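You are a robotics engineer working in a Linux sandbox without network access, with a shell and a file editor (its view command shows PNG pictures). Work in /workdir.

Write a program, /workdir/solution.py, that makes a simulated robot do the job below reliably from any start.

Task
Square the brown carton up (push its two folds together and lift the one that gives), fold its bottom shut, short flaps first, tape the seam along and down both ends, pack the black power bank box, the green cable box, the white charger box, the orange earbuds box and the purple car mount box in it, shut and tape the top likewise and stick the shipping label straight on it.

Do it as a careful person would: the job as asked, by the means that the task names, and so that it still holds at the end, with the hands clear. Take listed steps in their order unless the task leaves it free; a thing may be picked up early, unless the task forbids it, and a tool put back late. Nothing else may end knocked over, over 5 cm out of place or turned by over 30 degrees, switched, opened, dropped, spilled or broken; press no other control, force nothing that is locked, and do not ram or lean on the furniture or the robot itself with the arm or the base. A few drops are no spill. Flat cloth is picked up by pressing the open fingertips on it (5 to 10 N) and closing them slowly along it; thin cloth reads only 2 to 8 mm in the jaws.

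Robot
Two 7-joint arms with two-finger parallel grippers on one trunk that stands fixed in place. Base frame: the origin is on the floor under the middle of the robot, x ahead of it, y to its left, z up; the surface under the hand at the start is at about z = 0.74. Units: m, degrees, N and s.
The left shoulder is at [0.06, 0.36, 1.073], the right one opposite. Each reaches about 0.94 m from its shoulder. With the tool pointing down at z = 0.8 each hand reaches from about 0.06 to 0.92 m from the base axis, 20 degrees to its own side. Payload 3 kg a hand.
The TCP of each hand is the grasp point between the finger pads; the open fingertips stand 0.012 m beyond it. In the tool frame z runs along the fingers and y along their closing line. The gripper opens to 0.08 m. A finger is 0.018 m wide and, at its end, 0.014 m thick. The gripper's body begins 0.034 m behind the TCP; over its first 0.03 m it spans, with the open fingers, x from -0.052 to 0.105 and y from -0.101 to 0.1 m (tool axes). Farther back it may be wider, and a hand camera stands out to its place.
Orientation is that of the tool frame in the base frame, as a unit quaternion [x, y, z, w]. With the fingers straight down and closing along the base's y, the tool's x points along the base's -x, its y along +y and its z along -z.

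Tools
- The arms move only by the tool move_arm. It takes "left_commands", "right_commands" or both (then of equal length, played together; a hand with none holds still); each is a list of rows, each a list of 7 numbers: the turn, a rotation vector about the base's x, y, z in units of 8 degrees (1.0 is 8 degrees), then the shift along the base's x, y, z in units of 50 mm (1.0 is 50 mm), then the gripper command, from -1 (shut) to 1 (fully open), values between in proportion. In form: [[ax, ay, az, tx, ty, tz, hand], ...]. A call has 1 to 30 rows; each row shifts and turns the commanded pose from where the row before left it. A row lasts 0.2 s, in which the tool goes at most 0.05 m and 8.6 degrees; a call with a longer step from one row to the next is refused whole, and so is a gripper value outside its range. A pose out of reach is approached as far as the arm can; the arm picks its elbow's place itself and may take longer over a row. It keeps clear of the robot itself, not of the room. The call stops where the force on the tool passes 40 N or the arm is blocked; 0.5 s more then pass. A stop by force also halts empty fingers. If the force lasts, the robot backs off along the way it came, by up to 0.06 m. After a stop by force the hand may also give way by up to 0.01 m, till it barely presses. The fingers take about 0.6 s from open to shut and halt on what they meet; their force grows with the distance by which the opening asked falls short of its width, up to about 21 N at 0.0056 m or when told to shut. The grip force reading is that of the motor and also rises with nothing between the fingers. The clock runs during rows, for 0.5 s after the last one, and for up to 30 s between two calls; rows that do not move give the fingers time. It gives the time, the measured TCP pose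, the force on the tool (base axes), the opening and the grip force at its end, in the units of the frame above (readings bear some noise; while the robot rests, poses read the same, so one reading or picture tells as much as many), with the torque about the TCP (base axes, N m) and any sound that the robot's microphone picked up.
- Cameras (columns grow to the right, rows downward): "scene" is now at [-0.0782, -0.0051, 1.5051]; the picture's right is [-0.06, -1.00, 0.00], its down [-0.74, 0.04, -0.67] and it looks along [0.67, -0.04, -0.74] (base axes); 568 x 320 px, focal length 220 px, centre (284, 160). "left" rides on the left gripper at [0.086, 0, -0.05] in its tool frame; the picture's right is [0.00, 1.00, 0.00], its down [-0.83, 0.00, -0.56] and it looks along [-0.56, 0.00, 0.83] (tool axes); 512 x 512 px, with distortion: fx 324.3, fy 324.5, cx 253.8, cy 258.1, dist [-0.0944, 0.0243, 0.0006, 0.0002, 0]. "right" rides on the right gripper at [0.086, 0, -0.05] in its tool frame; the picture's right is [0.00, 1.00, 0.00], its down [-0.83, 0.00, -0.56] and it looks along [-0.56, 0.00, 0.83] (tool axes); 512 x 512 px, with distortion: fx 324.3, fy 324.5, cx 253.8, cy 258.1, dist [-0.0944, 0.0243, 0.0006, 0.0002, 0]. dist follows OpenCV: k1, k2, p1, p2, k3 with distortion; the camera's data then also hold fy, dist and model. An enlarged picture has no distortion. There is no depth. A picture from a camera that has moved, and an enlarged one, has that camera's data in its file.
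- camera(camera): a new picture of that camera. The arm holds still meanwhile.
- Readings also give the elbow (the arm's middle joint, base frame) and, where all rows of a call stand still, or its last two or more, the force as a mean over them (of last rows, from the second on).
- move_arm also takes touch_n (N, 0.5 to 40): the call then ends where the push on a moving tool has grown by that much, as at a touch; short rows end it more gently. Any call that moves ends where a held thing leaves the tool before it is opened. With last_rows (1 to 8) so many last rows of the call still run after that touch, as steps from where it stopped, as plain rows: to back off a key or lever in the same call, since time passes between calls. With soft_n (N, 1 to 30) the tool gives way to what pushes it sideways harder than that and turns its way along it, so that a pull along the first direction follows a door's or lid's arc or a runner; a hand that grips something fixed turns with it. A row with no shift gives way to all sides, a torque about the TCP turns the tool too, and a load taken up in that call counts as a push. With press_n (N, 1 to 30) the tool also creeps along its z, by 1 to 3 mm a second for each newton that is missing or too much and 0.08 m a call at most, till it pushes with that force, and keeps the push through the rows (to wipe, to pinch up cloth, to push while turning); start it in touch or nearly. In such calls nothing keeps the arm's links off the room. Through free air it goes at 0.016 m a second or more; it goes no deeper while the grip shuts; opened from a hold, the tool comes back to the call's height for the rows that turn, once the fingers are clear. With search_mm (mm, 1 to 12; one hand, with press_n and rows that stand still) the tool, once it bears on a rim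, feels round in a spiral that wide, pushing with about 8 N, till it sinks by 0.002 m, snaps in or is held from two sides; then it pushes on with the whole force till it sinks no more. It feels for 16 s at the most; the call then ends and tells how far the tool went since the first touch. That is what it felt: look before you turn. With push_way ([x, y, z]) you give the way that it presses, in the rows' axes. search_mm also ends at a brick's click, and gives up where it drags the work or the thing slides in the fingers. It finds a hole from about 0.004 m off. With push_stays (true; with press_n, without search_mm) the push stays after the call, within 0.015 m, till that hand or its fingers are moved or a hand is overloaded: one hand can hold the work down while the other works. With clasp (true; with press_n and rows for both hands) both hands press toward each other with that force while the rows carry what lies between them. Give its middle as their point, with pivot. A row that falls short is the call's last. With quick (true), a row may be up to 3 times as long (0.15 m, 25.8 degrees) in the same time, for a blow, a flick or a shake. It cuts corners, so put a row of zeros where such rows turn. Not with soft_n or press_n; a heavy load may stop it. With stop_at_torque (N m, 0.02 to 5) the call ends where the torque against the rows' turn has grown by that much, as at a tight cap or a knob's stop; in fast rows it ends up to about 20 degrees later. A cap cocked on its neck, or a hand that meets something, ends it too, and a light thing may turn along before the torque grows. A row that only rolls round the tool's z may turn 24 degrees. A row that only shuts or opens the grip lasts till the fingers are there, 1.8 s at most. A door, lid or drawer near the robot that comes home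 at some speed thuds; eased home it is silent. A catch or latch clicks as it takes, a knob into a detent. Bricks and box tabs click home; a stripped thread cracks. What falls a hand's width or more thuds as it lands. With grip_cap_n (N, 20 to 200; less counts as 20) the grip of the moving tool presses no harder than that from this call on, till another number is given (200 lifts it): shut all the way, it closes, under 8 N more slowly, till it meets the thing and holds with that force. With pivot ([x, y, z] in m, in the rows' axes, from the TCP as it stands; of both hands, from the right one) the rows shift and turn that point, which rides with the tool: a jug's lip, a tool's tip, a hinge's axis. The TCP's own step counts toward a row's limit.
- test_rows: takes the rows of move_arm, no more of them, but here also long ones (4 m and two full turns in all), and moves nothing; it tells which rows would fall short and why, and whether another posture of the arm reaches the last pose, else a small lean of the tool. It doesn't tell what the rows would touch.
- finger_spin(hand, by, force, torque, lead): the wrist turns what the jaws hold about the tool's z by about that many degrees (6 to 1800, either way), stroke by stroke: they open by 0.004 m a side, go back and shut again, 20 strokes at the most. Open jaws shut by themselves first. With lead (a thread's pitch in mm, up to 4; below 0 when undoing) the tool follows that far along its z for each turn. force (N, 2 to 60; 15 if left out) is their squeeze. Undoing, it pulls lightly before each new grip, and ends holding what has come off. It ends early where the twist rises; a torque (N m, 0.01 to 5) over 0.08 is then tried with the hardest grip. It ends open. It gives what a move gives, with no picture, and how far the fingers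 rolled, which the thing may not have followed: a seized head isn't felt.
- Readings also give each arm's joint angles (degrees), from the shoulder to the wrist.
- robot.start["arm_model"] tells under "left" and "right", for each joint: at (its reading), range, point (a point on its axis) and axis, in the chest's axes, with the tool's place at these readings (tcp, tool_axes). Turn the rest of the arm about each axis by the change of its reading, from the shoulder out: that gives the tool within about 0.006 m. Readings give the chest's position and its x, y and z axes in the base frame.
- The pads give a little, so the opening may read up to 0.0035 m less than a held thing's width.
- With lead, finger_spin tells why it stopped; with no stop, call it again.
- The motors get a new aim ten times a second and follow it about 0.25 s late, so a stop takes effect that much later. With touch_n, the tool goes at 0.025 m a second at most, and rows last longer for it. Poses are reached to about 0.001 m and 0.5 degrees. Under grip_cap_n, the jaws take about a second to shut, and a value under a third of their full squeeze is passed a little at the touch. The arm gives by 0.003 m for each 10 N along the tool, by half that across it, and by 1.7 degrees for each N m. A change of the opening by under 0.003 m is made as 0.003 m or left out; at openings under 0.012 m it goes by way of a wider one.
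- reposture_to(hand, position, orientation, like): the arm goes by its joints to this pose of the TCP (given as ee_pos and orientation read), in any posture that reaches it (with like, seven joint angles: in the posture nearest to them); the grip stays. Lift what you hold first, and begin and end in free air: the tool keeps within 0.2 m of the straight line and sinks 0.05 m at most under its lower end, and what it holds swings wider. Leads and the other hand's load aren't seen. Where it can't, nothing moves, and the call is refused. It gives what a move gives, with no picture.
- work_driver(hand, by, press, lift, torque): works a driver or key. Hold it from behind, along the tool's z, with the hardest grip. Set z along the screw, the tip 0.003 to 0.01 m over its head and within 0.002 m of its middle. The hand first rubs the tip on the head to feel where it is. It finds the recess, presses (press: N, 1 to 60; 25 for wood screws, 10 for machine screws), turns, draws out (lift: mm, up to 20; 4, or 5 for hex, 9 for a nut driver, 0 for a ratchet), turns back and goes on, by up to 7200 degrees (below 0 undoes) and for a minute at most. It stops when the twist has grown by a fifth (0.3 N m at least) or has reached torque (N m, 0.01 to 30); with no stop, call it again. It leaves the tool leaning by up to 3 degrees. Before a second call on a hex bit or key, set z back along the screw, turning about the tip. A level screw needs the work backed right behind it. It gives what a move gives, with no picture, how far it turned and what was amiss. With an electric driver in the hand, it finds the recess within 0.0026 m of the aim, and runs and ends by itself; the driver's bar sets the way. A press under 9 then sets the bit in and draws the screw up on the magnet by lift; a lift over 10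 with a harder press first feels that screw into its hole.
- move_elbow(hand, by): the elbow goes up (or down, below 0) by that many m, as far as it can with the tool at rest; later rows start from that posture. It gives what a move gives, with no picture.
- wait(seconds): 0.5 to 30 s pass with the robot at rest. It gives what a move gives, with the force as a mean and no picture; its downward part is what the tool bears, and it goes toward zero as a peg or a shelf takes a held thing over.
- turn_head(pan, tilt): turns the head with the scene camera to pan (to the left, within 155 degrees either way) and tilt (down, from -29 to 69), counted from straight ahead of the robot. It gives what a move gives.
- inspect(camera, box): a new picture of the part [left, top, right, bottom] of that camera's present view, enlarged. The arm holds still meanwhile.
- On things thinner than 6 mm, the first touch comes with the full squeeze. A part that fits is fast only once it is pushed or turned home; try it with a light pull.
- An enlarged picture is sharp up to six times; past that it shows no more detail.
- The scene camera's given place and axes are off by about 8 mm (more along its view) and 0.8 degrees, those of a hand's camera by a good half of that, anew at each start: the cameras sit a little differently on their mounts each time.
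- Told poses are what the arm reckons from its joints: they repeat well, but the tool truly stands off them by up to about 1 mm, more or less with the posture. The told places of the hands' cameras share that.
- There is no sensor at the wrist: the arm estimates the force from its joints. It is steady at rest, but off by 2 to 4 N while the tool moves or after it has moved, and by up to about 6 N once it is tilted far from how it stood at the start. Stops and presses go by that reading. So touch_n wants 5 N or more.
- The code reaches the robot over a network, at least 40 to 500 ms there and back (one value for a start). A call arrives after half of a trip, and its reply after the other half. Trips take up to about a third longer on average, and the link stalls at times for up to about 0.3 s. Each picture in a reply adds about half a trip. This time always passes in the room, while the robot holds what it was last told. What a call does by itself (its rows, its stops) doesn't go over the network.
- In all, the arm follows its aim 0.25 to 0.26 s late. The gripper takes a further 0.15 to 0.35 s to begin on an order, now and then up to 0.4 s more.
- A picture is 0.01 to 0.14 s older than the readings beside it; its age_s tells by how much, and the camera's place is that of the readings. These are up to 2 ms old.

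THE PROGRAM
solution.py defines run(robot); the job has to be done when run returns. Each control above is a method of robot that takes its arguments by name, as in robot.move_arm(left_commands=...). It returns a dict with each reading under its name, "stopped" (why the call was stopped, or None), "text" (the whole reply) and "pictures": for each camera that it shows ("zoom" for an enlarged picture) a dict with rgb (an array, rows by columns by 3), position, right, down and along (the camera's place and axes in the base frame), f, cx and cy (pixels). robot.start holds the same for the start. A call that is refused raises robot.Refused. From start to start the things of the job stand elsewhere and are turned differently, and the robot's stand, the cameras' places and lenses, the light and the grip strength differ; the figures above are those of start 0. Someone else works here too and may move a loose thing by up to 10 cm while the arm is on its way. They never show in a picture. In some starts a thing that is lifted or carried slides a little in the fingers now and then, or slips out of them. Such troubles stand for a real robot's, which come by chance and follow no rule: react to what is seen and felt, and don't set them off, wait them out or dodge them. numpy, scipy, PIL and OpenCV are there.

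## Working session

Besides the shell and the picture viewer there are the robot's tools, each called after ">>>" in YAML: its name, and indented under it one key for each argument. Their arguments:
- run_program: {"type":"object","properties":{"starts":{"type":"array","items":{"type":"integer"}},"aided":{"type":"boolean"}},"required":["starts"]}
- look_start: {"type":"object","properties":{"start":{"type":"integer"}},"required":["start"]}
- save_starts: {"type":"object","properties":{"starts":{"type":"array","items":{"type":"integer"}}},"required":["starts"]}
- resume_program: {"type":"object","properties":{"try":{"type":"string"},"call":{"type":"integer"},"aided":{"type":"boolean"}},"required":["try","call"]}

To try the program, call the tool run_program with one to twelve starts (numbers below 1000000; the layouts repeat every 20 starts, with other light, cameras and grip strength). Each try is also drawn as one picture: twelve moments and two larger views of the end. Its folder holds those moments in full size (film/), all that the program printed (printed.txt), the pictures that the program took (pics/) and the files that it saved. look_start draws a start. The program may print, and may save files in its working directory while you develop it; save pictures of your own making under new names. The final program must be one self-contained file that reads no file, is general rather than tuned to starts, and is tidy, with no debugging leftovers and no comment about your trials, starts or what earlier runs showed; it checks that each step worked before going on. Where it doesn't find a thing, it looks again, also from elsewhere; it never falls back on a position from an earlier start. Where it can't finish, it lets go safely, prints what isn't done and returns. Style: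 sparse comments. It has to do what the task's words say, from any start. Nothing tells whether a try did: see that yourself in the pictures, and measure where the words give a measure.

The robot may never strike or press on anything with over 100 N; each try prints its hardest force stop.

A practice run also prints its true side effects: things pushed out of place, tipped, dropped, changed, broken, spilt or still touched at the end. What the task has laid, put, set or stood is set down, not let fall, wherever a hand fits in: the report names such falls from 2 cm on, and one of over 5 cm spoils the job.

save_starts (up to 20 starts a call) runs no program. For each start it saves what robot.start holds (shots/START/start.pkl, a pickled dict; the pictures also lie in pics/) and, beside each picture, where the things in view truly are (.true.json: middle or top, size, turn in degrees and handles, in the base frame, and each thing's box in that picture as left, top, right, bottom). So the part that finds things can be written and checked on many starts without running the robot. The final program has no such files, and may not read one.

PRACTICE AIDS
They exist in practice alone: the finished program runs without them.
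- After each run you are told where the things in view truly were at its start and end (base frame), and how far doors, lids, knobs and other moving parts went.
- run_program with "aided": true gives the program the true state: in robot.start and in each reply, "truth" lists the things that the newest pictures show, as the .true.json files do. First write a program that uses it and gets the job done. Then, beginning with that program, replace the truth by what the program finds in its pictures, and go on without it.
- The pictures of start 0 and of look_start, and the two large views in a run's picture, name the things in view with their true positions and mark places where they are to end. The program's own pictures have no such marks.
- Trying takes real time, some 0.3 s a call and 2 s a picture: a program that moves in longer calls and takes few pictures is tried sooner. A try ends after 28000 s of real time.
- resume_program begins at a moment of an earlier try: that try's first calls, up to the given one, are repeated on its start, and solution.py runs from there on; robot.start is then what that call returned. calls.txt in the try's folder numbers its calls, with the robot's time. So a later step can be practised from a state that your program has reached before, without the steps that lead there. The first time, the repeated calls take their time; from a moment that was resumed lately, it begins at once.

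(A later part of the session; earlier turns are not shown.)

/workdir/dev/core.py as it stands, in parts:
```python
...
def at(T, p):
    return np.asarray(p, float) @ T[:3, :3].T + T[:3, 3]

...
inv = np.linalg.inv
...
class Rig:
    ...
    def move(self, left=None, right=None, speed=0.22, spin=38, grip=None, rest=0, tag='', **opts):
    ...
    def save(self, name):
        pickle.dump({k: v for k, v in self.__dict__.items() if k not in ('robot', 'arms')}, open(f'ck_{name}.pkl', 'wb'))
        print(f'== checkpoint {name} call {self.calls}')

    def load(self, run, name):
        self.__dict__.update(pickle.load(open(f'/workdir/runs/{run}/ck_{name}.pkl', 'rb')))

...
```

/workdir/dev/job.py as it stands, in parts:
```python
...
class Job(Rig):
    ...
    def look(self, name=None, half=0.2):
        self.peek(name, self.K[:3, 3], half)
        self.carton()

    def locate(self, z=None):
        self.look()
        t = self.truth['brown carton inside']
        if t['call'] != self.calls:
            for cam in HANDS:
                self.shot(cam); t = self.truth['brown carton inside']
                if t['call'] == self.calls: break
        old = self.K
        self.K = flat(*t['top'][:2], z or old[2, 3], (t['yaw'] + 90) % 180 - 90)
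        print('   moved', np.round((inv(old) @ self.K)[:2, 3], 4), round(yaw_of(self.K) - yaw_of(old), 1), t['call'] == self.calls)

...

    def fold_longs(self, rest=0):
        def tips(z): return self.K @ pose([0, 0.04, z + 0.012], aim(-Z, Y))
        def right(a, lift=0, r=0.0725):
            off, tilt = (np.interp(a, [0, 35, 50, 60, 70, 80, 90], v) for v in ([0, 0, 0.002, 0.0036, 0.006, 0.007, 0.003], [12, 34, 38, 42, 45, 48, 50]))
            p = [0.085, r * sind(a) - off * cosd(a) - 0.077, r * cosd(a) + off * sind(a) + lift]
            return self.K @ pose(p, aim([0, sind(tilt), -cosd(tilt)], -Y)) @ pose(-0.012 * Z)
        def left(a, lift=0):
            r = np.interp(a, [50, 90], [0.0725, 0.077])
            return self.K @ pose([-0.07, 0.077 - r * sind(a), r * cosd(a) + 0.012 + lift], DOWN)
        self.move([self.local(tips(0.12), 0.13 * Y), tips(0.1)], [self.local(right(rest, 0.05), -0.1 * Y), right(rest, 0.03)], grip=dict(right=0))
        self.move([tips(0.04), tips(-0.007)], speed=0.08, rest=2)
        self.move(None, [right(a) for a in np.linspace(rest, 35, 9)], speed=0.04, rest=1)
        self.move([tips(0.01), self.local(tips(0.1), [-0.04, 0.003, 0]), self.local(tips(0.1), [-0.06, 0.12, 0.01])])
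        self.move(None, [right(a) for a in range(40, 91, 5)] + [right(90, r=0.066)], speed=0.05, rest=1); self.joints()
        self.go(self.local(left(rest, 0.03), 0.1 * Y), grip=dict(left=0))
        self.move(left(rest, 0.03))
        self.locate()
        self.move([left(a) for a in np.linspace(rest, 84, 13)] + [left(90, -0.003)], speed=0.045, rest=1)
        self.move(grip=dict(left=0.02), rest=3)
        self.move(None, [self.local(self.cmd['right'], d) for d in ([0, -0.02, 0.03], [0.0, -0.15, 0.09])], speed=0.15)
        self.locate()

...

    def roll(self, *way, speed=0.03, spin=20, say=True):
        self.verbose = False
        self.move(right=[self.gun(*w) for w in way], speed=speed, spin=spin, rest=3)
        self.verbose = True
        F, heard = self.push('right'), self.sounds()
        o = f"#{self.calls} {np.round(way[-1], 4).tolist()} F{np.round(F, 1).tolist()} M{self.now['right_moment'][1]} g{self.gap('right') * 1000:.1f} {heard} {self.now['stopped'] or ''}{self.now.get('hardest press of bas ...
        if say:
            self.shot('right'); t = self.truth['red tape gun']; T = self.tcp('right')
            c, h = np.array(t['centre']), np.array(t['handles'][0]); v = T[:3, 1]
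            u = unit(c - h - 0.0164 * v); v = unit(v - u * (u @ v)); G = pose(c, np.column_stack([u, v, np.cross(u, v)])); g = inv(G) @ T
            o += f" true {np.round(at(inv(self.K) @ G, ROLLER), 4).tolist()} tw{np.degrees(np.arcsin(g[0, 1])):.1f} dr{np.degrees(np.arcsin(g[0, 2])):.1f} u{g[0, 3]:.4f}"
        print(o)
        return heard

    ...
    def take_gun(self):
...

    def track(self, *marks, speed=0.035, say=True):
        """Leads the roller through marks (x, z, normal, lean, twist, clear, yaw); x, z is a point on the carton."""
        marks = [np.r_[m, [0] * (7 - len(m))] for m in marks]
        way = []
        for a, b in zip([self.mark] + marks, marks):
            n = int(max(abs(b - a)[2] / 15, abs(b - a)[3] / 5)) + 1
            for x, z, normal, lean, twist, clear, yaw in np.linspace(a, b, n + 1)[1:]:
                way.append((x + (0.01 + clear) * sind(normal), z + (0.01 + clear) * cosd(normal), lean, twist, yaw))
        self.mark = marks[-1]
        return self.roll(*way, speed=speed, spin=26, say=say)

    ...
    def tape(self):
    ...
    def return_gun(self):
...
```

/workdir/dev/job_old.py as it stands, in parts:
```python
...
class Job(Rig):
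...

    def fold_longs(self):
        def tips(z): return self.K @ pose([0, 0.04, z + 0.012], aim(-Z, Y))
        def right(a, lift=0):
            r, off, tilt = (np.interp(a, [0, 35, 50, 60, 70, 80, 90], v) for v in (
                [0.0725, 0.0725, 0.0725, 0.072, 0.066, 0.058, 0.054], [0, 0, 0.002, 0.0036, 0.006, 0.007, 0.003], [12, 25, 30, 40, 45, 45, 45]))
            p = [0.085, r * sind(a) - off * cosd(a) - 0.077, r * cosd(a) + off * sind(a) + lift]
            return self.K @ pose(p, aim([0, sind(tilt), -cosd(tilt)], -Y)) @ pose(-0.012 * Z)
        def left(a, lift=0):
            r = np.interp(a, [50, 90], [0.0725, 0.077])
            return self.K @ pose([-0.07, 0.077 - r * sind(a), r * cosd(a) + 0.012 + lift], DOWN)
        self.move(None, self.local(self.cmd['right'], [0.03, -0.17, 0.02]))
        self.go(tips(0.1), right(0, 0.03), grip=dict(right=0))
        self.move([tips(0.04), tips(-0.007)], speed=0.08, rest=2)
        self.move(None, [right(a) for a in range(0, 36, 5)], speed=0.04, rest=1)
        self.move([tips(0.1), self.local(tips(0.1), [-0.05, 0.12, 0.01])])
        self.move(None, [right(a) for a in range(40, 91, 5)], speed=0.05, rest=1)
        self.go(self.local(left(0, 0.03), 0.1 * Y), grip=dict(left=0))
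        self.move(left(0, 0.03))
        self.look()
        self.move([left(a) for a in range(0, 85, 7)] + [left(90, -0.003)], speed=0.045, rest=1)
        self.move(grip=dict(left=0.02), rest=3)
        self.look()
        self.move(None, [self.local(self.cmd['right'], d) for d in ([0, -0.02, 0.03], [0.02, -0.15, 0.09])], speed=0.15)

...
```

>>> resume_program:
  try: "073_start17"
  call: 214
  aided: true

```text
start 17: the program crashed; ended at 495 s after 21 calls; force stops 1, the hardest at 51 N; side effects: order carton back top is still touched; picture: runs/076_start17/film.png
truly, at the start (base frame, m): brown carton middle [0.401, 0.025, 0.742], turned -65.0 degrees; black power bank box middle [0.397, 0.256, 0.762], turned -94.0 degrees; brown carton inside top [0.361, 0.006, 0.818], turned -65.0 degrees; green cable box middle [0.485, 0.363, 0.76], turned -94.0 degrees; white charger box middle [0.515, 0.252, 0.765], turned -92.0 degrees; orange earbuds box middle [0.6, 0.359, 0.763], turned -92.0 degrees; purple car mount box middle [0.612, 0.249, 0.765], turned -90.0 degrees; shipping label middle [0.479, -0.507, 0.815], turned -83.0 degrees; leaflet middle [0.79, -0.035, 0.873], turned -90.0 degrees; picking mat middle [0.498, 0.307, 0.744], turned -92.0 degrees; brown carton back top flap middle [0.545, -0.073, 0.751], turned to 0.0 degrees (shut 90.0, open 0.0); brown carton left top flap middle [0.463, 0.093, 0.748], turned to 0.0 degrees (shut 90.0, open 0.0); brown carton back wall middle [0.465, -0.111, 0.751], turned to 178.0 degrees (shut 90.0, open 0.0); red tape gun middle [0.499, -0.308, 0.769], turned 12.0 degrees; brown carton front top flap middle [0.481, 0.063, 0.742], turned to 0.0 degrees (shut 90.0, open 0.0); brown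 carton left wall middle [0.386, 0.057, 0.748], turned to 2.0 degrees (shut 90.0, open 0.0)
truly, at the end (base frame, m): brown carton middle [0.385, 0.057, 0.792], turned -12.0 degrees; black power bank box middle [0.447, -0.015, 0.761], turned 167.0 degrees; green cable box middle [0.303, 0.01, 0.759], turned 167.0 degrees; white charger box middle [0.369, -0.003, 0.761], turned 168.0 degrees; orange earbuds box middle [0.446, -0.016, 0.79], turned 168.0 degrees; purple car mount box middle [0.369, -0.003, 0.795], turned -12.0 degrees; shipping label middle [0.479, -0.507, 0.815], turned -83.0 degrees; brown carton right top flap middle [0.446, -0.035, 0.855], turned to 65.4 degrees (shut 90.0, open 0.0); brown carton right wall middle [0.48, -0.042, 0.792], turned to 89.0 degrees (shut 90.0, open 0.0); brown carton back top flap middle [0.354, -0.101, 0.88], turned to -11.1 degrees (shut 90.0, open 0.0); brown carton front top flap middle [0.386, 0.061, 0.881], turned to -7.3 degrees (shut 90.0, open 0.0); brown carton right bottom flap middle [0.442, -0.035, 0.745], turned to 89.7 degrees (shut 90.0, open 0.0); brown carton back wall middle [0.355, -0.094, 0.792], turned to 91.0 degrees (shut 90.0, open 0.0); brown carton back bottom flap middle [0.363, -0.057, 0.742], turned to 90.0 degrees (shut 90.0, open 0.0); brown carton front bottom flap middle [0.377, 0.019, 0.742], turned to 90.0 degrees (shut 90.0, open 0.0); brown carton left top flap middle [0.292, -0.002, 0.861], turned to 55.0 degrees (shut 90.0, open 0.0)
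truly, parts that move: brown carton back top flap turns from 90 (shut) to 0 (open) degrees: 0 at the start, -35.1 to 6.1 on the way, -11.1 at the end; brown carton left top flap turns from 90 (shut) to 0 (open) degrees: 0 at the start, -1.4 to 113 on the way, 55 at the end; brown carton back wall turns from 90 (shut) to 0 (open) degrees: 178 at the start, 90.2 to 178 on the way, 91 at the end; brown carton front top flap turns from 90 (shut) to 0 (open) degrees: 0 at the start, -33.8 to 5.7 on the way, -7.3 at the end; brown carton left wall turns from 90 (shut) to 0 (open) degrees: 2 at the start, 2 to 89.8 on the way, 89.8 at the end; brown carton right top flap turns from 90 (shut) to 0 (open) degrees: 0 at the start, 0 to 116.1 on the way, 65.4 at the end; brown carton right wall turns from 90 (shut) to 0 (open) degrees: 87.6 at the start, 87.6 to 89.8 on the way, 89 at the end; brown carton front bottom flap turns from 90 (shut) to 0 (open) degrees: 90 at the start, 90 to 90 on the way, 90 at the end
g60.0/0 | r [0.34, -0.162, 0.953] e[1, 2, -2] 0d F[-0.5, 2.1, 2.8] g60.0/0 
   joints [11, -12, 24, 150, 6, 41, -73] [52, -26, -19, 164, -12, 42, -33]
#226 t476 [0.135, 0.048] | l [0.404, 0.111, 0.904] e[1, -2, 1] 0d F[-0.9, 0.9, 1.1] g60.0/0 | r [0.343, -0.148, 0.902] e[0, 2, -2] 0d F[-1.4, 1.2, 1.0] g60.0/0 
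#227 t479 [0.079, 0.05] | l [0.392, 0.062, 0.906] e[2, 3, 0] 1d F[2.9, 15.4, 2.7] g60.0/0 | r [0.355, -0.098, 0.903] e[-1, -3, -2] 1d F[-4.8, -16.3, 0.9] g60.0/0 
   carton  [ [0.394, 0.056, 0.792] y-13.0 t90] [i [0.377, -0.019, 0.748] y-13.0 tNone] Btf=6 ltf=63 Bw=90 ftf=6 lw=90 Bbf=90 fbf=90 rtf=66
#229 t482 [0.13, 0.12] | l [0.403, 0.106, 0.976] e[1, -2, 1] 0d F[-0.8, -0.5, -0.8] g60.0/0 | r [0.344, -0.143, 0.974] e[0, 1, -1] 0d F[-0.8, 1.1, 0.7] g60.0/0 
   carton  [ [0.394, 0.056, 0.792] y-13.0 t90] [i [0.377, -0.019, 0.748] y-13.0 tNone] Btf=-7 ltf=63 Bw=90 ftf=-7 lw=90 Bbf=90 fbf=90 rtf=65
   moved [ 0.0041 -0.0001] 0.0 True
== checkpoint unsplayed call 230
#231 t484  | l [0.386, 0.017, 0.956] e[0, -3, 1] 1d F[-0.3, 0.7, -0.1] g60.0/0 | r [0.442, -0.115, 0.955] e[0, 2, -2] 0d F[0.6, -1.6, 2.5] g0.0/16 
#232 t486  | l [0.387, 0.017, 0.85] e[1, -3, 2] 0d F[2.3, -1.0, 3.3] g59.3/0 
#233 t490  | r [0.45, -0.077, 0.911] e[0, 2, -2] 0d F[0.4, -0.8, 1.8] g0.0/17 
#234 t492  | l [0.355, 0.148, 0.966] e[0, -2, 1] 0d F[0.4, -0.7, 1.1] g60.0/0 
#235 t495  | r [0.459, -0.054, 0.872] e[3, 4, 18] 4d F[0.2, 1.9, 6.1] g0.0/0 {'stopped': 'stopped in row 12 (right hand): the force on the tool passed its limit at 51 N (the readin'}
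   joints [14, -25, 24, 159, 14, 44, -77] [76, 14, -41, 142, 111, 37, -140]
Traceback (most recent call last):
  File "solution.py", line 6, in run
    b.fold_longs(-1); b.save('shut2')
    ~~~~~~~~~~~~^^^^
  File "/workdir/dev/job.py", line 154, in fold_longs
    self.move(None, [right(a) for a in range(40, 91, 5)] + [right(90, r=0.066)], speed=0.05, rest=1); self.joints()
    ~~~~~~~~~^^^^^^^^^^^^^^^^^^^^^^^^^^^^^^^^^^^^^^^^^^^^^^^^^^^^^^^^^^^^^^^^^^^^^^^^^^^^^^^^^^^^^^^
  File "/workdir/dev/core.py", line 176, in move
    raise Stuck(r['stopped'])
core.Stuck: stopped in row 12 (right hand): the force on the tool passed its limit at 51 N (the readings are from after the stop); the commanded pose is now the measured one
```

```bash
cd /workdir; head -20 runs/076_start17/printed.txt; ls runs/076_start17/film runs/076_start17/pics
```

```text
#215 t456  | l [0.24, 0.01, 0.952] e[1, -2, 1] 0d F[0.4, 0.9, -0.3] g0.0/17 | r [0.518, -0.046, 0.95] e[1, 1, -1] 0d F[1.5, 2.3, 2.1] g0.0/15 
   joints [26, -19, 39, 155, 18, 42, -52] [76, 14, -42, 124, 13, 46, -52]
#216 t458 [0.131, 0.058] | l [0.251, 0.007, 0.913] e[1, -2, 0] 1d F[0.1, -0.3, 0.9] g0.0/16 | r [0.506, -0.043, 0.911] e[0, 2, -2] 0d F[1.6, 0.6, -0.4] g0.0/15 
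#217 t459  | l [0.25, 0.008, 0.912] e[0, -2, -1] 1d F[-1.7, 1.2, 0.1] g29.5/0 | r [0.507, -0.044, 0.911] e[1, 1, -2] 0d F[3.3, -0.2, -0.7] g29.5/0 
#218 t460  | l [0.25, 0.008, 0.912] e[0, -2, -1] 1d F[-4.8, 1.3, -0.7] g54.1/0 | r [0.508, -0.045, 0.911] e[1, 1, -2] 0d F[5.0, -0.5, -1.2] g54.3/0 
#219 t462  | l [0.25, 0.008, 0.912] e[0, -2, -1] 1d F[-5.1, 1.1, 0.1] g79.0/0 | r [0.508, -0.045, 0.911] e[2, 0, -2] 0d F[5.0, -1.1, -0.3] g79.0/0 
#220 t467 [0.127, -0.018] | l [0.255, 0.006, 0.84] e[1, -3, 3] 1d F[-0.3, -1.4, 7.3] g80.0/0 | r [0.502, -0.042, 0.841] e[0, 2, 4] 1d F[-0.7, -2.6, 13.9] g80.0/0 
   carton  [ [0.389, 0.057, 0.792] y-13.0 t90] ltf=113 Bw=92 ftf=-34 lw=88 lbf=90 fbf=90 rw=88 rbf=90 rtf=116
#222 t469 [0.127, 0.1] | l [0.255, 0.006, 0.956] e[1, -3, 1] 0d F[-0.2, 0.7, 0.7] g80.0/0 | r [0.502, -0.043, 0.953] e[0, 1, -2] 0d F[-0.1, -0.1, 0.3] g80.0/0 
#223 t471  | l [0.29, 0.172, 0.976] e[0, -2, 1] 1d F[-0.4, -0.1, 1.1] g80.0/0 | r [0.468, -0.209, 0.973] e[1, 2, -2] 0d F[-0.7, 1.2, 2.0] g80.0/0 
   carton  [ [0.39, 0.057, 0.792] y-13.0 t90] [i [0.373, -0.018, 0.748] y-13.0 tNone] Btf=-35 ltf=63 Bw=92 ftf=-34 lw=88 rw=88 rtf=65
   moved [-0.0049 -0.001 ] -1.0 True
#225 t474  | l [0.407, 0.126, 0.956] e[0, -3, 1] 1d F[-0.4, -0.9, 1.2] g60.0/0 | r [0.34, -0.162, 0.953] e[1, 2, -2] 0d F[-0.5, 2.1, 2.8] g60.0/0 
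   joints [11, -12, 24, 150, 6, 41, -73] [52, -26, -19, 164, -12, 42, -33]
#226 t476 [0.135, 0.048] | l [0.404, 0.111, 0.904] e[1, -2, 1] 0d F[-0.9, 0.9, 1.1] g60.0/0 | r [0.343, -0.148, 0.902] e[0, 2, -2] 0d F[-1.4, 1.2, 1.0] g60.0/0 
#227 t479 [0.079, 0.05] | l [0.392, 0.062, 0.906] e[2, 3, 0] 1d F[2.9, 15.4, 2.7] g60.0/0 | r [0.355, -0.098, 0.903] e[-1, -3, -2] 1d F[-4.8, -16.3, 0.9] g60.0/0 
   carton  [ [0.394, 0.056, 0.792] y-13.0 t90] [i [0.377, -0.019, 0.748] y-13.0 tNone] Btf=6 ltf=63 Bw=90 ftf=6 lw=90 Bbf=90 fbf=90 rtf=66
#229 t482 [0.13, 0.12] | l [0.403, 0.106, 0.976] e[1, -2, 1] 0d F[-0.8, -0.5, -0.8] g60.0/0 | r [0.344, -0.143, 0.974] e[0, 1, -1] 0d F[-0.8, 1.1, 0.7] g60.0/0 
   carton  [ [0.394, 0.056, 0.792] y-13.0 t90] [i [0.377, -0.019, 0.748] y-13.0 tNone] Btf=-7 ltf=63 Bw=90 ftf=-7 lw=90 Bbf=90 fbf=90 rtf=65
   moved [ 0.0041 -0.0001] 0.0 True
runs/076_start17/film:
00_451s.png
01_451s.png
02_451s.png
03_476s.png
04_476s.png
05_476s.png
06_476s.png
07_476s.png
08_476s.png
09_495s.png
10_495s.png
11_495s.png

runs/076_start17/pics:
266_zoom.json
266_zoom.png
273_zoom.json
273_zoom.png
276_zoom.json
276_zoom.png
281_zoom.json
281_zoom.png
283_zoom.json
283_zoom.png
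```

View /workdir/runs/076_start17/film.png

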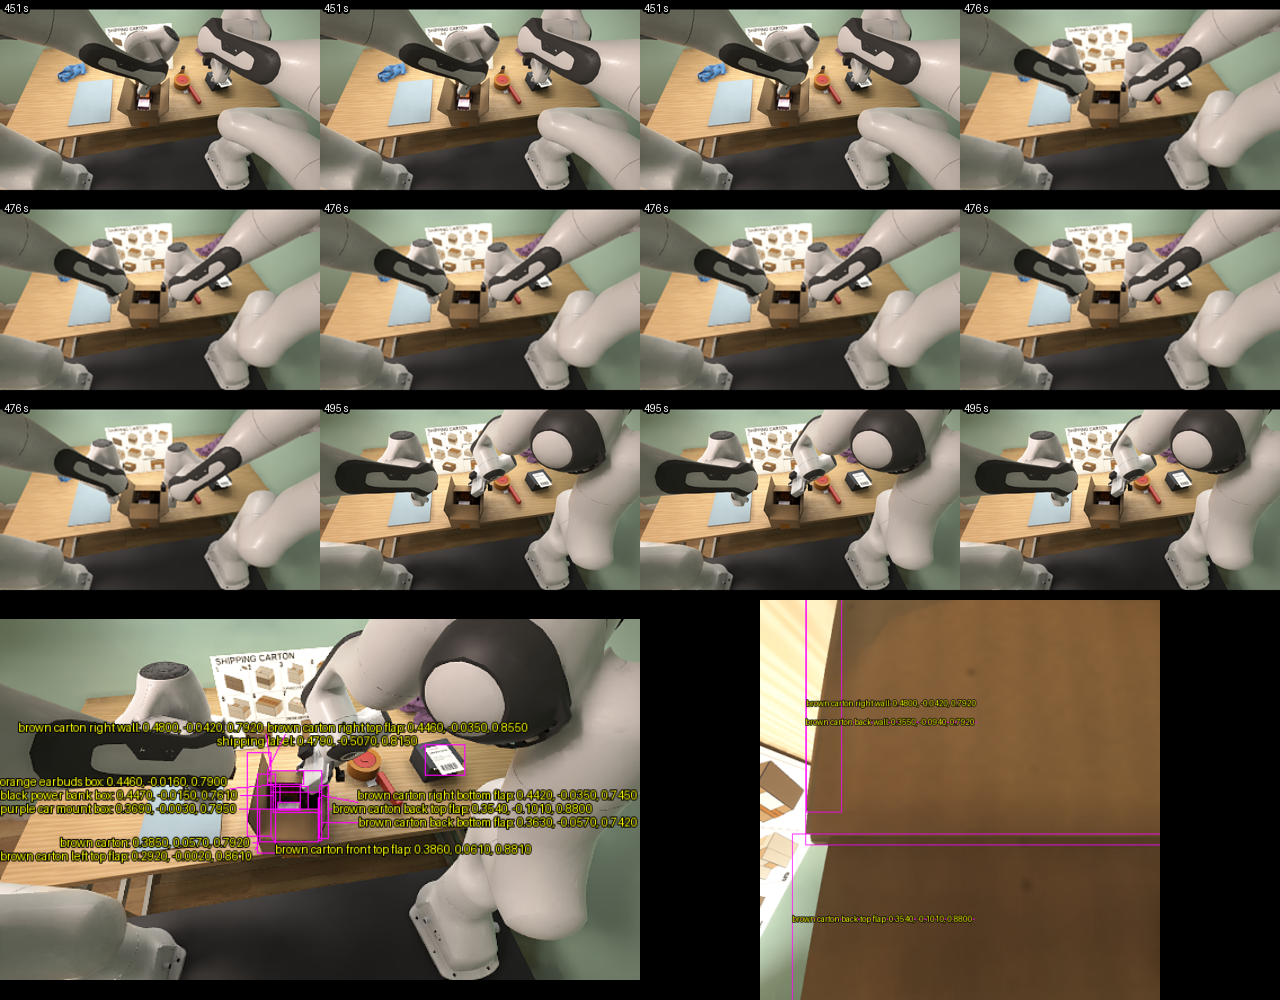

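```bash
cd /workdir; python - <<'E'
s=open('dev/job.py').read()
s=s.replace("""        print('   moved',""","""        self.flaps = {}
        for n, f in self.truth.items():
            if n.endswith('flap') and ('back' in n or 'front' in n):
                c = at(inv(self.K), f.get('centre', f.get('top')))
                if c[2] > -0.02 and f['call'] > self.calls - 4: self.flaps['left' if c[1] > 0 else 'right'] = f['now']
        print('   flaps', self.flaps, 'moved',""")
s=s.replace("def fold_longs(self, rest=0):","def fold_longs(self):\n        rest = self.flaps['right'] - 1")
s=s.replace("""        self.move(left(rest, 0.03))
        self.locate()
        self.move([left(a)""","""        rest = self.flaps['left']
        self.move(left(rest, 0.03))
        self.locate()
        rest = self.flaps.get('left', rest)
        self.move([left(rest, 0.015)] + [left(a)""")
open('dev/job.py','w').write(s)
E
cat > solution.py <<'E'
import sys; sys.path.insert(0,'/workdir/dev')
from job import *
def run(robot):
    b=Job(robot); b.load('076_start17','unsplayed'); b.strict=True; b.verbose=True
    b.locate()
    b.fold_longs(); b.save('shut2')
    b.take_gun(); b.save('gun2'); b.tape(); b.return_gun(); b.save('taped2'); b.look('a',0.12)
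E
```

```text
(no output)
```

>>> resume_program:
  try: "076_start17"
  call: 230
  aided: true

```text
start 17: the program crashed; ended at 574 s after 47 calls; force stops 0; side effects: tape gun is still touched; picture: runs/077_start17/film.png
truly, at the start (base frame, m): brown carton middle [0.401, 0.025, 0.742], turned -65.0 degrees; black power bank box middle [0.397, 0.256, 0.762], turned -94.0 degrees; brown carton inside top [0.361, 0.006, 0.818], turned -65.0 degrees; green cable box middle [0.485, 0.363, 0.76], turned -94.0 degrees; white charger box middle [0.515, 0.252, 0.765], turned -92.0 degrees; orange earbuds box middle [0.6, 0.359, 0.763], turned -92.0 degrees; purple car mount box middle [0.612, 0.249, 0.765], turned -90.0 degrees; shipping label middle [0.479, -0.507, 0.815], turned -83.0 degrees; leaflet middle [0.79, -0.035, 0.873], turned -90.0 degrees; picking mat middle [0.498, 0.307, 0.744], turned -92.0 degrees; brown carton back top flap middle [0.545, -0.073, 0.751], turned to 0.0 degrees (shut 90.0, open 0.0); brown carton left top flap middle [0.463, 0.093, 0.748], turned to 0.0 degrees (shut 90.0, open 0.0); brown carton back wall middle [0.465, -0.111, 0.751], turned to 178.0 degrees (shut 90.0, open 0.0); red tape gun middle [0.499, -0.308, 0.769], turned 12.0 degrees; brown carton front top flap middle [0.481, 0.063, 0.742], turned to 0.0 degrees (shut 90.0, open 0.0); brown carton left wall middle [0.386, 0.057, 0.748], turned to 2.0 degrees (shut 90.0, open 0.0)
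truly, at the end (base frame, m): brown carton middle [0.385, 0.061, 0.792], turned -12.0 degrees; orange earbuds box middle [0.449, -0.013, 0.79], turned 169.0 degrees; purple car mount box middle [0.371, 0.001, 0.794], turned -10.0 degrees; shipping label middle [0.479, -0.507, 0.815], turned -83.0 degrees; brown carton left top flap middle [0.301, 0.002, 0.839], turned to 90.0 degrees (shut 90.0, open 0.0); red tape gun middle [0.461, -0.033, 1.007], turned -3.0 degrees; brown carton front top flap middle [0.377, 0.024, 0.843], turned to 89.9 degrees (shut 90.0, open 0.0); brown carton back top flap middle [0.367, -0.053, 0.843], turned to 90.3 degrees (shut 90.0, open 0.0); brown carton left wall middle [0.263, 0.009, 0.792], turned to 87.4 degrees (shut 90.0, open 0.0); brown carton back wall middle [0.359, -0.091, 0.792], turned to 92.6 degrees (shut 90.0, open 0.0); brown carton front bottom flap middle [0.377, 0.024, 0.742], turned to 90.0 degrees (shut 90.0, open 0.0); brown carton right top flap middle [0.444, -0.032, 0.839], turned to 90.0 degrees (shut 90.0, open 0.0); brown carton right wall middle [0.482, -0.039, 0.792], turned to 87.4 degrees (shut 90.0, open 0.0); picking mat middle [0.498, 0.307, 0.744], turned -92.0 degrees; leaflet middle [0.79, -0.035, 0.873], turned -90.0 degrees
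truly, parts that move: brown carton back top flap turns from 90 (shut) to 0 (open) degrees: 0 at the start, -35.1 to 90.4 on the way, 90.3 at the end; brown carton left top flap turns from 90 (shut) to 0 (open) degrees: 0 at the start, -1.4 to 113 on the way, 90 at the end; brown carton back wall turns from 90 (shut) to 0 (open) degrees: 178 at the start, 90.2 to 178 on the way, 92.6 at the end; brown carton front top flap turns from 90 (shut) to 0 (open) degrees: 0 at the start, -33.8 to 90.3 on the way, 89.9 at the end; brown carton left wall turns from 90 (shut) to 0 (open) degrees: 2 at the start, 2 to 89.8 on the way, 87.4 at the end; brown carton right top flap turns from 90 (shut) to 0 (open) degrees: 0 at the start, 0 to 116.1 on the way, 90 at the end; brown carton right wall turns from 90 (shut) to 0 (open) degrees: 87.6 at the start, 87.4 to 89.8 on the way, 87.4 at the end; brown carton front bottom flap turns from 90 (shut) to 0 (open) degrees: 90 at the start, 90 to 90 on the way, 90 at the end
8] 68 True
   joints [-5, 13, 57, 147, -24, 28, 60] [11, 7, -14, 149, 125, 66, 12]
#261 t543  | r [0.567, -0.259, 1.067] e[0, 2, -3] 0d F[0.1, -1.1, -2.3] g22.0/20 
#262 t545  | r [0.606, -0.073, 1.051] e[-2, 3, -2] 0d F[-1.9, -2.9, -3.8] g22.0/21 
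   joints [-5, 13, 57, 148, -24, 28, 60] [20, 16, -9, 130, 121, 87, 46]
== checkpoint gun2 call 262
#263 [0.14, -0.054, 45.0] F[0.1, -1.3, -2.6] M0.17 g22.0  
   joints [-5, 13, 57, 147, -24, 28, 60] [18, 41, -8, 116, 126, 90, 67]
#264 [0.1238, -0.054, 45.0, 1.0, 0.0] F[1.7, -1.7, -2.6] M0.06 g22.0  
#265 [0.1238, -0.054, 45.0, 3.0, 2.5] F[2.1, -1.2, -2.2] M-0.25 g22.0   true [0.1214, 0.0014, -0.0511] tw0.5 dr-12.1 u-0.0328
#267 [0.1238, -0.052, 45.0, 4.0, -2.5] F[4.5, 1.0, -1.5] M-0.33 g22.0 rip  true [0.1221, 0.0013, -0.049] tw1.2 dr-12.2 u-0.0335
#269 [0.1238, -0.015, 40.0, 5.0, 0.0] F[5.4, -1.5, -3.4] M-0.31 g22.4 rip, rip  true [0.1226, 0.0038, -0.0138] tw2.6 dr-11.6 u-0.0339
#271 [0.1238, 0.0025, 25.0, 5.5, 0.0] F[3.5, -0.7, -0.1] M-0.03 g22.6 rip  true [0.118, 0.0042, 0.0037] tw3.2 dr-11.5 u-0.0340
#273 [0.1209, 0.0096, -18.0, 6.0, 0.0] F[5.2, -1.6, -0.2] M-0.66 g23.0   true [0.117, 0.0058, 0.007] tw3.8 dr-10.8 u-0.0335
#275 [0.1138, 0.0115, -20.0, 5.0, 0.0] F[6.3, -2.2, 3.8] M-0.6 g23.2   true [0.1149, 0.0061, 0.0098] tw4.3 dr-10.8 u-0.0342
   joints [-5, 13, 57, 147, -24, 28, 60] [24, 1, -3, 154, 124, 88, 8]
Traceback (most recent call last):
  File "solution.py", line 7, in run
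    b.take_gun(); b.save('gun2'); b.tape(); b.return_gun(); b.save('taped2'); b.look('a',0.12)
                                  ~~~~~~^^
  File "/workdir/dev/job.py", line 253, in tape
    self.track((0.05, top, 0, -12, 2, -0.001))
    ~~~~~~~~~~^^^^^^^^^^^^^^^^^^^^^^^^^^^^^^^^
  File "/workdir/dev/job.py", line 237, in track
    return self.roll(*way, speed=speed, spin=26, say=say)
           ~~~~~~~~~^^^^^^^^^^^^^^^^^^^^^^^^^^^^^^^^^^^^^
  File "/workdir/dev/job.py", line 180, in roll
    self.move(right=[self.gun(*w) for w in way], speed=speed, spin=spin, rest=3)
    ~~~~~~~~~^^^^^^^^^^^^^^^^^^^^^^^^^^^^^^^^^^^^^^^^^^^^^^^^^^^^^^^^^^^^^^^^^^^
  File "/workdir/dev/core.py", line 173, in move
    raise Stuck(r[short[0]])
core.Stuck: row 5 (row 5: the arm would meet the other arm; short by 0.005 m and 1.0 degrees)
```

```bash
cd /workdir; head -42 runs/077_start17/printed.txt | cut -c1-220; grep -n "joints" runs/069_start17/printed.txt runs/070_start17/printed.txt runs/062_start17/printed.txt | head -30
```

```text
   carton  [ [0.394, 0.056, 0.792] y-13.0 t90] [i [0.377, -0.019, 0.748] y-13.0 tNone] Btf=-7 ltf=63 Bw=90 ftf=-7 lw=90 Bbf=90 fbf=90 rtf=65
   flaps {'right': -6.9, 'left': -7.1} moved [ 0. -0.] 0.0 True
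#232 t484  | l [0.386, 0.017, 0.956] e[0, -3, 1] 1d F[0.0, 0.6, 0.2] g60.0/0 | r [0.44, -0.124, 0.955] e[0, 1, -1] 0d F[0.2, -1.0, -0.2] g0.0/17 
#233 t487  | l [0.388, 0.017, 0.85] e[2, -3, 2] 0d F[2.4, 0.7, 3.0] g58.9/0 
#234 t490  | r [0.451, -0.077, 0.914] e[1, 2, 1] 0d F[2.0, -0.2, 12.1] g0.0/16 
#235 t492  | l [0.355, 0.148, 0.966] e[0, -3, 1] 0d F[-0.8, -1.0, 0.6] g60.0/0 
#236 t496  | r [0.456, -0.055, 0.859] e[1, 2, 5] 1d F[2.7, 2.4, 23.9] g0.0/17 
   joints [14, -25, 24, 159, 13, 44, -77] [74, 17, -42, 143, 115, 45, -145]
#237 t500  | l [0.352, 0.177, 0.958] e[1, -2, 1] 1d F[0.3, 0.0, 0.6] g0.0/15 
#238 t501  | l [0.328, 0.078, 0.957] e[0, -2, 0] 1d F[0.0, 0.7, 0.6] g0.0/15 
   carton  [ [0.386, 0.061, 0.792] y-12.0 t90] Btf=90 ltf=90 Bw=93 ftf=-7 Bbf=90 fbf=90 rw=87 rbf=90 rtf=91
   flaps {'right': 90.3, 'left': -7.1} moved [ 0. -0.] 0.0 False
#243 t510  | l [0.31, -0.006, 0.856] e[1, -3, 4] 0d F[1.3, 0.1, 15.3] g0.0/15 
#244 t512  | l [0.309, -0.007, 0.858] e[0, -4, 6] 0d F[-1.6, -1.8, 2.9] g19.6/0 
#245 t515  | r [0.422, -0.202, 0.942] e[0, 2, -2] 0d F[1.8, 0.3, 2.5] g0.0/17 
   carton  [ [0.386, 0.061, 0.792] y-12.0 t90] Btf=88 ltf=90 Bw=93 ftf=89 lw=87 Bbf=90 lbf=90 fbf=90 rbf=90 rtf=90
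   flaps {'right': 88.5, 'left': 88.8} moved [ 0. -0.] 0.0 False
== checkpoint shut2 call 248
#249 t521  | r [0.474, -0.305, 0.874] e[1, 2, -1] 0d F[-1.4, 0.7, 1.6] g54.7/0 
#250 t522  | r [0.474, -0.304, 0.774] e[1, 3, -1] 0d F[-0.2, 1.9, 1.7] g54.7/0 
#251 t525  | r [0.474, -0.304, 0.775] e[0, 3, 0] 0d F[0.0, 3.2, 2.9] g24.7/21 
#252 t528  | r [0.474, -0.305, 0.874] e[1, 2, -1] 0d F[-1.1, 0.6, -2.9] g22.0/20 
#253 t529  | r [0.473, -0.305, 1.013] e[0, 2, -2] 0d F[-0.2, -0.1, -3.1] g22.0/21 
#254 t535  | r [0.565, -0.261, 0.985] e[-1, 2, -2] 0d F[-2.1, -1.7, -2.8] g22.0/22 
   joints [-5, 13, 57, 147, -24, 28, 60] [15, -4, -12, 148, 118, 44, 23]
   grasp in gun [-0.0335 -0.0167  0.0034] droop -5.5 twist 0.3 roller [ 0.508 -0.316  0.825] 63 True
#256 t537  | r [0.567, -0.259, 0.934] e[0, 2, -2] 0d F[0.8, -1.4, -1.2] g22.0/21 
#257 t538  | r [0.567, -0.26, 0.922] e[0, 1, -1] 1d F[1.8, -0.8, 5.7] g22.0/21 
#258 t540  | r [0.567, -0.259, 0.922] e[0, 2, -1] 1d F[1.3, -1.3, 3.7] g22.0/21 
#259 t541  | r [0.566, -0.259, 0.944] e[-1, 2, -2] 0d F[0.5, -1.6, -3.0] g22.0/21 
   grasp in gun [-0.0337 -0.0168  0.0033] droop -12.1 twist 0.0 roller [ 0.519 -0.303  0.778] 68 True
   joints [-5, 13, 57, 147, -24, 28, 60] [11, 7, -14, 149, 125, 66, 12]
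#261 t543  | r [0.567, -0.259, 1.067] e[0, 2, -3] 0d F[0.1, -1.1, -2.3] g22.0/20 
#262 t545  | r [0.606, -0.073, 1.051] e[-2, 3, -2] 0d F[-1.9, -2.9, -3.8] g22.0/21 
   joints [-5, 13, 57, 148, -24, 28, 60] [20, 16, -9, 130, 121, 87, 46]
== checkpoint gun2 call 262
#263 [0.14, -0.054, 45.0] F[0.1, -1.3, -2.6] M0.17 g22.0  
   joints [-5, 13, 57, 147, -24, 28, 60] [18, 41, -8, 116, 126, 90, 67]
#264 [0.1238, -0.054, 45.0, 1.0, 0.0] F[1.7, -1.7, -2.6] M0.06 g22.0  
#265 [0.1238, -0.054, 45.0, 3.0, 2.5] F[2.1, -1.2, -2.2] M-0.25 g22.0   true [0.1214, 0.0014, -0.0511] tw0.5 dr-12.1 u-0.0328
#267 [0.1238, -0.052, 45.0, 4.0, -2.5] F[4.5, 1.0, -1.5] M-0.33 g22.0 rip  true [0.1221, 0.0013, -0.049] tw1.2 dr-12.2 u-0.0335
#269 [0.1238, -0.015, 40.0, 5.0, 0.0] F[5.4, -1.5, -3.4] M-0.31 g22.4 rip, rip  true [0.1226, 0.0038, -0.0138] tw2.6 dr-11.6 u-0.0339
runs/069_start17/printed.txt:2:   joints [-35, -21, 91, 141, 32, 43, 22] [-2, 34, 11, 112, 109, 76, 75]
runs/069_start17/printed.txt:29:   joints [-29, 13, 50, 133, 26, 32, -92] [13, -9, 31, 157, 127, 78, -37]
runs/069_start17/printed.txt:32:   joints [-29, 13, 50, 133, 26, 32, -92] [12, 5, 31, 156, 125, 78, -58]
runs/069_start17/printed.txt:39:   joints [-29, 13, 50, 133, 26, 32, -92] [9, 2, 29, 150, 121, 78, -24]
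runs/070_start17/printed.txt:6:   joints [-29, 13, 50, 134, 26, 32, -91] [13, 1, 31, 157, 127, 78, -55]
runs/070_start17/printed.txt:8:   joints [-29, 13, 50, 134, 26, 32, -91] [12, 6, 30, 155, 125, 79, -55]
runs/070_start17/printed.txt:13:   joints [-29, 13, 50, 133, 26, 32, -91] [10, 3, 29, 152, 122, 79, -29]
runs/062_start17/printed.txt:23:   joints [-21, 19, 15, 152, 83, 87, -80] [31, 21, -27, 150, 96, 98, -78]
runs/062_start17/printed.txt:27:   joints [-10, 31, 23, 134, 86, 79, 18] [31, 22, -22, 152, 111, 94, 10]
runs/062_start17/printed.txt:34:   joints [12, -31, 47, 148, 26, 58, -60] [46, 7, -12, 116, 2, 56, -48]
runs/062_start17/printed.txt:50:   joints [4, -31, 29, 150, 17, 58, -80] [36, 4, -5, 142, 88, 32, -126]
runs/062_start17/printed.txt:67:   joints [-34, -22, 90, 141, 32, 44, 21] [-16, -10, 10, 158, 119, 59, 19]
runs/062_start17/printed.txt:74:   joints [-34, -22, 90, 141, 32, 44, 21] [-25, 17, 7, 154, 116, 97, -2]
runs/062_start17/printed.txt:77:   joints [-34, -22, 90, 141, 32, 44, 21] [-9, 10, 20, 121, 102, 70, 63]
```

View /workdir/runs/077_start17/film.png

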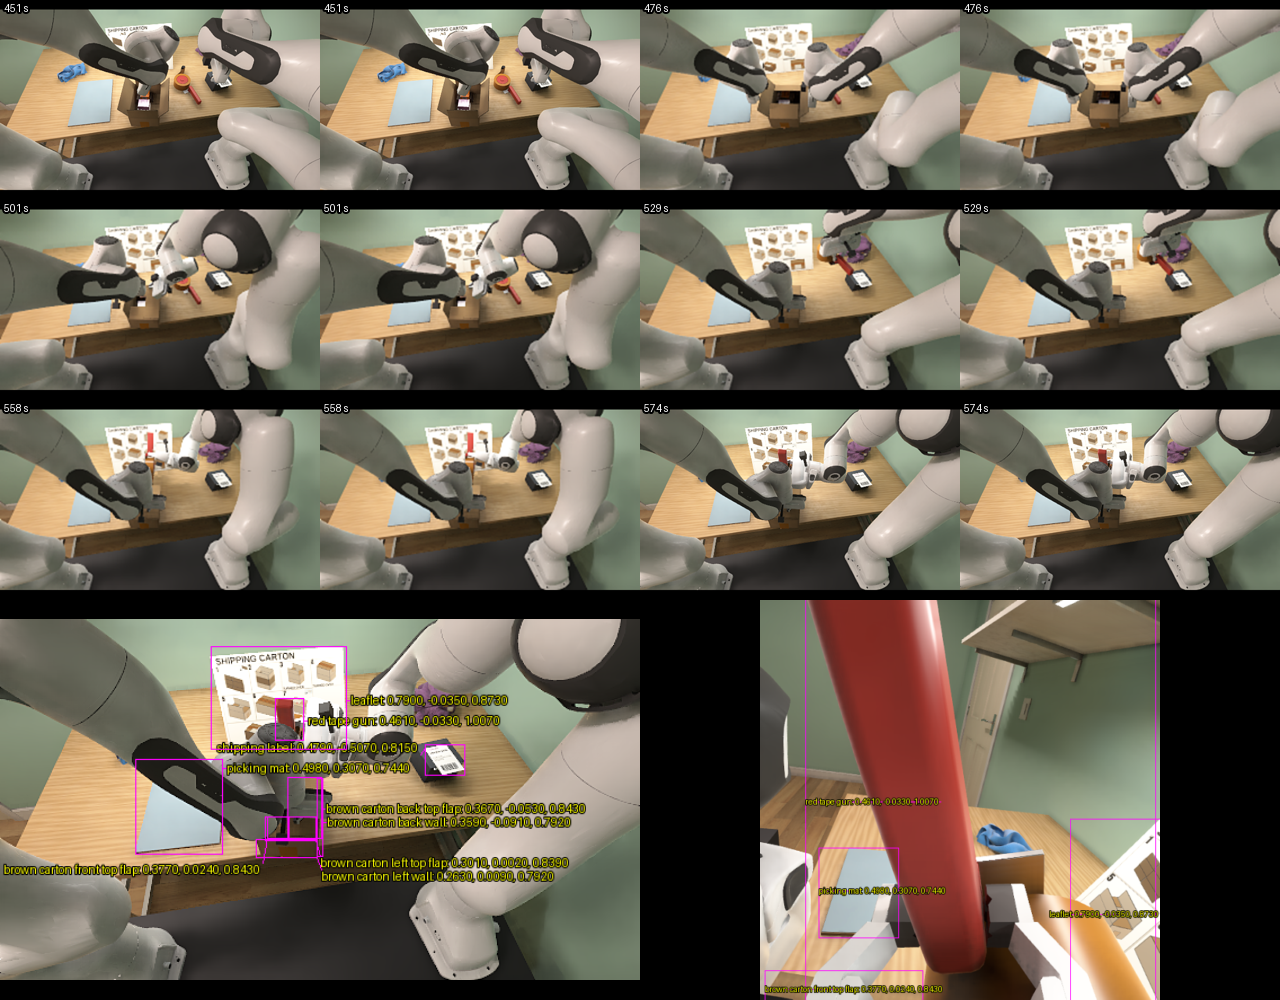

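```bash
cd /workdir; python - <<'E'
s=open('dev/job.py').read()
s=s.replace("def roll(self, *way, speed=0.03, spin=20, say=True):","def roll(self, *way, speed=0.03, spin=20, say=True, **opts):")
s=s.replace("speed=speed, spin=spin, rest=3)","speed=speed, spin=spin, rest=3, **opts)")
s=s.replace("def track(self, *marks, speed=0.035, say=True):","def track(self, *marks, speed=0.035, say=True, **opts):")
s=s.replace("spin=26, say=say)","spin=26, say=say, **opts)")
s=s.replace("""        self.track((0.05, top, 0, -12, 2, -0.001))
        self.track((0.058, top, 0, 0, 0, 0.012))""","""        self.track((0.05, top, 0, 0, twist + 1, -0.001), press_n=5, push_way=[0, 0, -1])
        self.track((0.058, top, 0, 5, 0, 0.012))""")
open('dev/job.py','w').write(s)
E
cat > solution.py <<'E'
import sys; sys.path.insert(0,'/workdir/dev')
from job import *
def run(robot):
    b=Job(robot); b.load('077_start17','gun2'); b.strict=True; b.verbose=True
    b.tape(); b.return_gun(); b.save('taped2'); b.look('a',0.12)
E
```

```text
(no output)
```

>>> resume_program:
  try: "077_start17"
  call: 262
  aided: true

```text
start 17: the program ran to its end; ended at 656 s after 60 calls; force stops 0; side effects: none; picture: runs/078_start17/film.png
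truly, at the start (base frame, m): brown carton middle [0.401, 0.025, 0.742], turned -65.0 degrees; black power bank box middle [0.397, 0.256, 0.762], turned -94.0 degrees; brown carton inside top [0.361, 0.006, 0.818], turned -65.0 degrees; green cable box middle [0.485, 0.363, 0.76], turned -94.0 degrees; white charger box middle [0.515, 0.252, 0.765], turned -92.0 degrees; orange earbuds box middle [0.6, 0.359, 0.763], turned -92.0 degrees; purple car mount box middle [0.612, 0.249, 0.765], turned -90.0 degrees; shipping label middle [0.479, -0.507, 0.815], turned -83.0 degrees; leaflet middle [0.79, -0.035, 0.873], turned -90.0 degrees; picking mat middle [0.498, 0.307, 0.744], turned -92.0 degrees; brown carton back top flap middle [0.545, -0.073, 0.751], turned to 0.0 degrees (shut 90.0, open 0.0); brown carton left top flap middle [0.463, 0.093, 0.748], turned to 0.0 degrees (shut 90.0, open 0.0); brown carton back wall middle [0.465, -0.111, 0.751], turned to 178.0 degrees (shut 90.0, open 0.0); red tape gun middle [0.499, -0.308, 0.769], turned 12.0 degrees; brown carton front top flap middle [0.481, 0.063, 0.742], turned to 0.0 degrees (shut 90.0, open 0.0); brown carton left wall middle [0.386, 0.057, 0.748], turned to 2.0 degrees (shut 90.0, open 0.0)
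truly, at the end (base frame, m): brown carton middle [0.547, 0.148, 0.792], turned 0.0 degrees; brown carton inside top [0.547, 0.072, 0.748], turned 0.0 degrees; shipping label middle [0.479, -0.507, 0.815], turned -83.0 degrees; red tape gun middle [0.501, -0.265, 0.769], turned 12.0 degrees; brown carton front top flap middle [0.547, 0.11, 0.843], turned to 89.8 degrees (shut 90.0, open 0.0); brown carton left top flap middle [0.477, 0.073, 0.839], turned to 89.7 degrees (shut 90.0, open 0.0); brown carton right top flap middle [0.624, 0.071, 0.839], turned to 89.7 degrees (shut 90.0, open 0.0); brown carton back top flap middle [0.554, 0.033, 0.843], turned to 89.9 degrees (shut 90.0, open 0.0); label feeder middle [0.505, -0.504, 0.777], turned -83.0 degrees; picking mat middle [0.498, 0.307, 0.744], turned -92.0 degrees; brown carton left wall middle [0.439, 0.071, 0.792], turned to 87.4 degrees (shut 90.0, open 0.0); brown carton right wall middle [0.662, 0.073, 0.792], turned to 87.4 degrees (shut 90.0, open 0.0); brown carton back wall middle [0.554, -0.005, 0.792], turned to 92.6 degrees (shut 90.0, open 0.0); brown carton back bottom flap middle [0.554, 0.033, 0.742], turned to 90.0 degrees (shut 90.0, open 0.0); blue polishing cloth middle [0.759, 0.474, 0.758], its own corners [[0.699, 0.547, 0.749], [0.737, 0.465, 0.741], [0.746, 0.419, 0.744], [0.812, 0.554, 0.741]], 26% lying open; leaflet middle [0.79, -0.035, 0.873], turned -90.0 degrees
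truly, parts that move: brown carton back top flap turns from 90 (shut) to 0 (open) degrees: 0 at the start, -6.9 to 90.4 on the way, 89.9 at the end; brown carton left top flap turns from 90 (shut) to 0 (open) degrees: 0 at the start, 0 to 90.4 on the way, 89.7 at the end; brown carton back wall turns from 90 (shut) to 0 (open) degrees: 178 at the start, 90.2 to 178 on the way, 92.6 at the end; brown carton front top flap turns from 90 (shut) to 0 (open) degrees: 0 at the start, -7.1 to 90.3 on the way, 89.8 at the end; brown carton left wall turns from 90 (shut) to 0 (open) degrees: 2 at the start, 2 to 89.8 on the way, 87.4 at the end; brown carton right top flap turns from 90 (shut) to 0 (open) degrees: 65.3 at the start, 65.3 to 93.6 on the way, 89.7 at the end; brown carton right wall turns from 90 (shut) to 0 (open) degrees: 89.8 at the start, 87.4 to 89.8 on the way, 87.4 at the end; brown carton right bottom flap turns from 90 (shut) to 0 (open) degrees: 89.7 at the start, 89.7 to 89.7 on the way, 89.7 at the end
, 0, 3] 0d F[-2.8, 0.5, 13.1] g69.9/0 
== checkpoint side call 291
#292 [0.02, 0.0125, 22.0, -2.5, 0.0] F[0.8, 1.3, 7.0] M0.64 g22.2 rip  true [0.0245, 0.0097, 0.0131] tw-0.5 dr-9.1 u-0.0351
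#294 [-0.095, 0.0125, 25.0, -3.0, 0.0] F[-0.6, -0.8, 5.8] M0.68 g22.4 rip, rip, rip  true [-0.0921, 0.0096, 0.012] tw-1.2 dr-9.2 u-0.0353
#296 [-0.1238, 0.0025, -8.0, -4.5, 0.0] F[-2.2, 0.1, 1.1] M0.79 g22.6   true [-0.119, 0.0092, 0.0022] tw-2.3 dr-9.1 u-0.0353
#298 [-0.1238, -0.012, -38.0, -5.5, 0.0] F[-0.6, -0.9, 0.7] M0.42 g23.4   true [-0.1216, 0.0106, -0.012] tw-4.3 dr-8.5 u-0.0353
#300 [-0.1238, -0.032, -66.0, -7.2, 0.0] F[-3.8, -0.2, -0.6] M0.5 g23.8 rip  true [-0.1209, 0.0096, -0.0289] tw-5.1 dr-8.9 u-0.0354
   joints [-37, 30, 55, 136, 0, 19, -77] [37, 18, 5, 152, 120, 87, -64]
#302 [-0.1238, -0.06, -62.0, -8.0, 0.0] F[-6.0, -1.8, 1.2] M0.62 g23.8 rip, snap, rip  true [-0.1199, 0.0092, -0.0551] tw-4.9 dr-9.1 u-0.0356
   joints [-37, 30, 55, 136, 0, 19, -77] [36, 22, 4, 149, 119, 89, -63]
== checkpoint down call 303
#304 [-0.1238, -0.06, -52.0, -8.0, 0.0] F[-7.0, -0.8, -1.5] M0.85 g24.1   true [-0.1217, 0.0094, -0.0585] tw-6.2 dr-9.1 u-0.0347
#306 [-0.1238, -0.06, -47.0, -8.0, 0.0] F[-4.3, -0.4, -2.8] M0.59 g24.1   true [-0.1197, 0.0089, -0.0585] tw-5.8 dr-9.3 u-0.0354
#308 [-0.1238, -0.06, -43.0, -8.0, 0.0] F[-3.4, -0.0, -1.5] M0.74 g24.1   true [-0.1189, 0.0092, -0.0582] tw-5.6 dr-8.9 u-0.0356
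#310 [-0.1238, -0.06, -39.0, -8.0, 0.0] F[-6.0, -0.9, -0.9] M0.73 g24.1 snap  true [-0.1212, 0.0086, -0.0599] tw-6.1 dr-9.2 u-0.0356
   joints [-37, 30, 55, 136, 0, 19, -77] [31, 19, 5, 146, 117, 90, -34]
#312 [-0.15, 0.04, -35.0] F[-1.1, 0.4, -2.8] M0.33 g24.1   true [-0.1662, 0.0115, 0.0321] tw-6.2 dr-8.5 u-0.0360
#314 t640  | l [0.546, 0.236, 0.978] e[0, -1, -1] 0d F[0.7, -0.6, 0.5] g69.9/0 
#315 t642  | r [0.423, -0.082, 1.076] e[0, 0, 0] 1d F[-1.1, -0.6, -0.3] g23.9/21 
#316 t647  | r [0.472, -0.288, 0.893] e[-1, -1, 1] 0d F[-0.7, 0.5, -0.9] g22.0/21 
#317 t648  | r [0.472, -0.288, 0.842] e[0, -1, 0] 0d F[0.7, -0.2, -1.4] g22.0/21 
#318 t651  | r [0.472, -0.289, 0.773] e[-1, -1, 1] 0d F[0.2, -1.5, -0.2] g22.0/21 
#319 t653  | r [0.472, -0.288, 0.772] e[-1, -1, 0] 0d F[-1.0, -1.8, 3.3] g50.0/0 
#320 t655  | r [0.471, -0.288, 0.892] e[-1, -1, 0] 0d F[-1.7, -1.0, 1.0] g50.0/0 
gun [0.501, -0.265, 0.769] 12.0 0
== checkpoint taped2 call 321
   carton  [ [0.547, 0.148, 0.792] y0.0 t90] [i [0.547, 0.072, 0.748] y0.0 tNone] Btf=90 ltf=90 ftf=90 lw=87 rw=87 rbf=90 rtf=90
```

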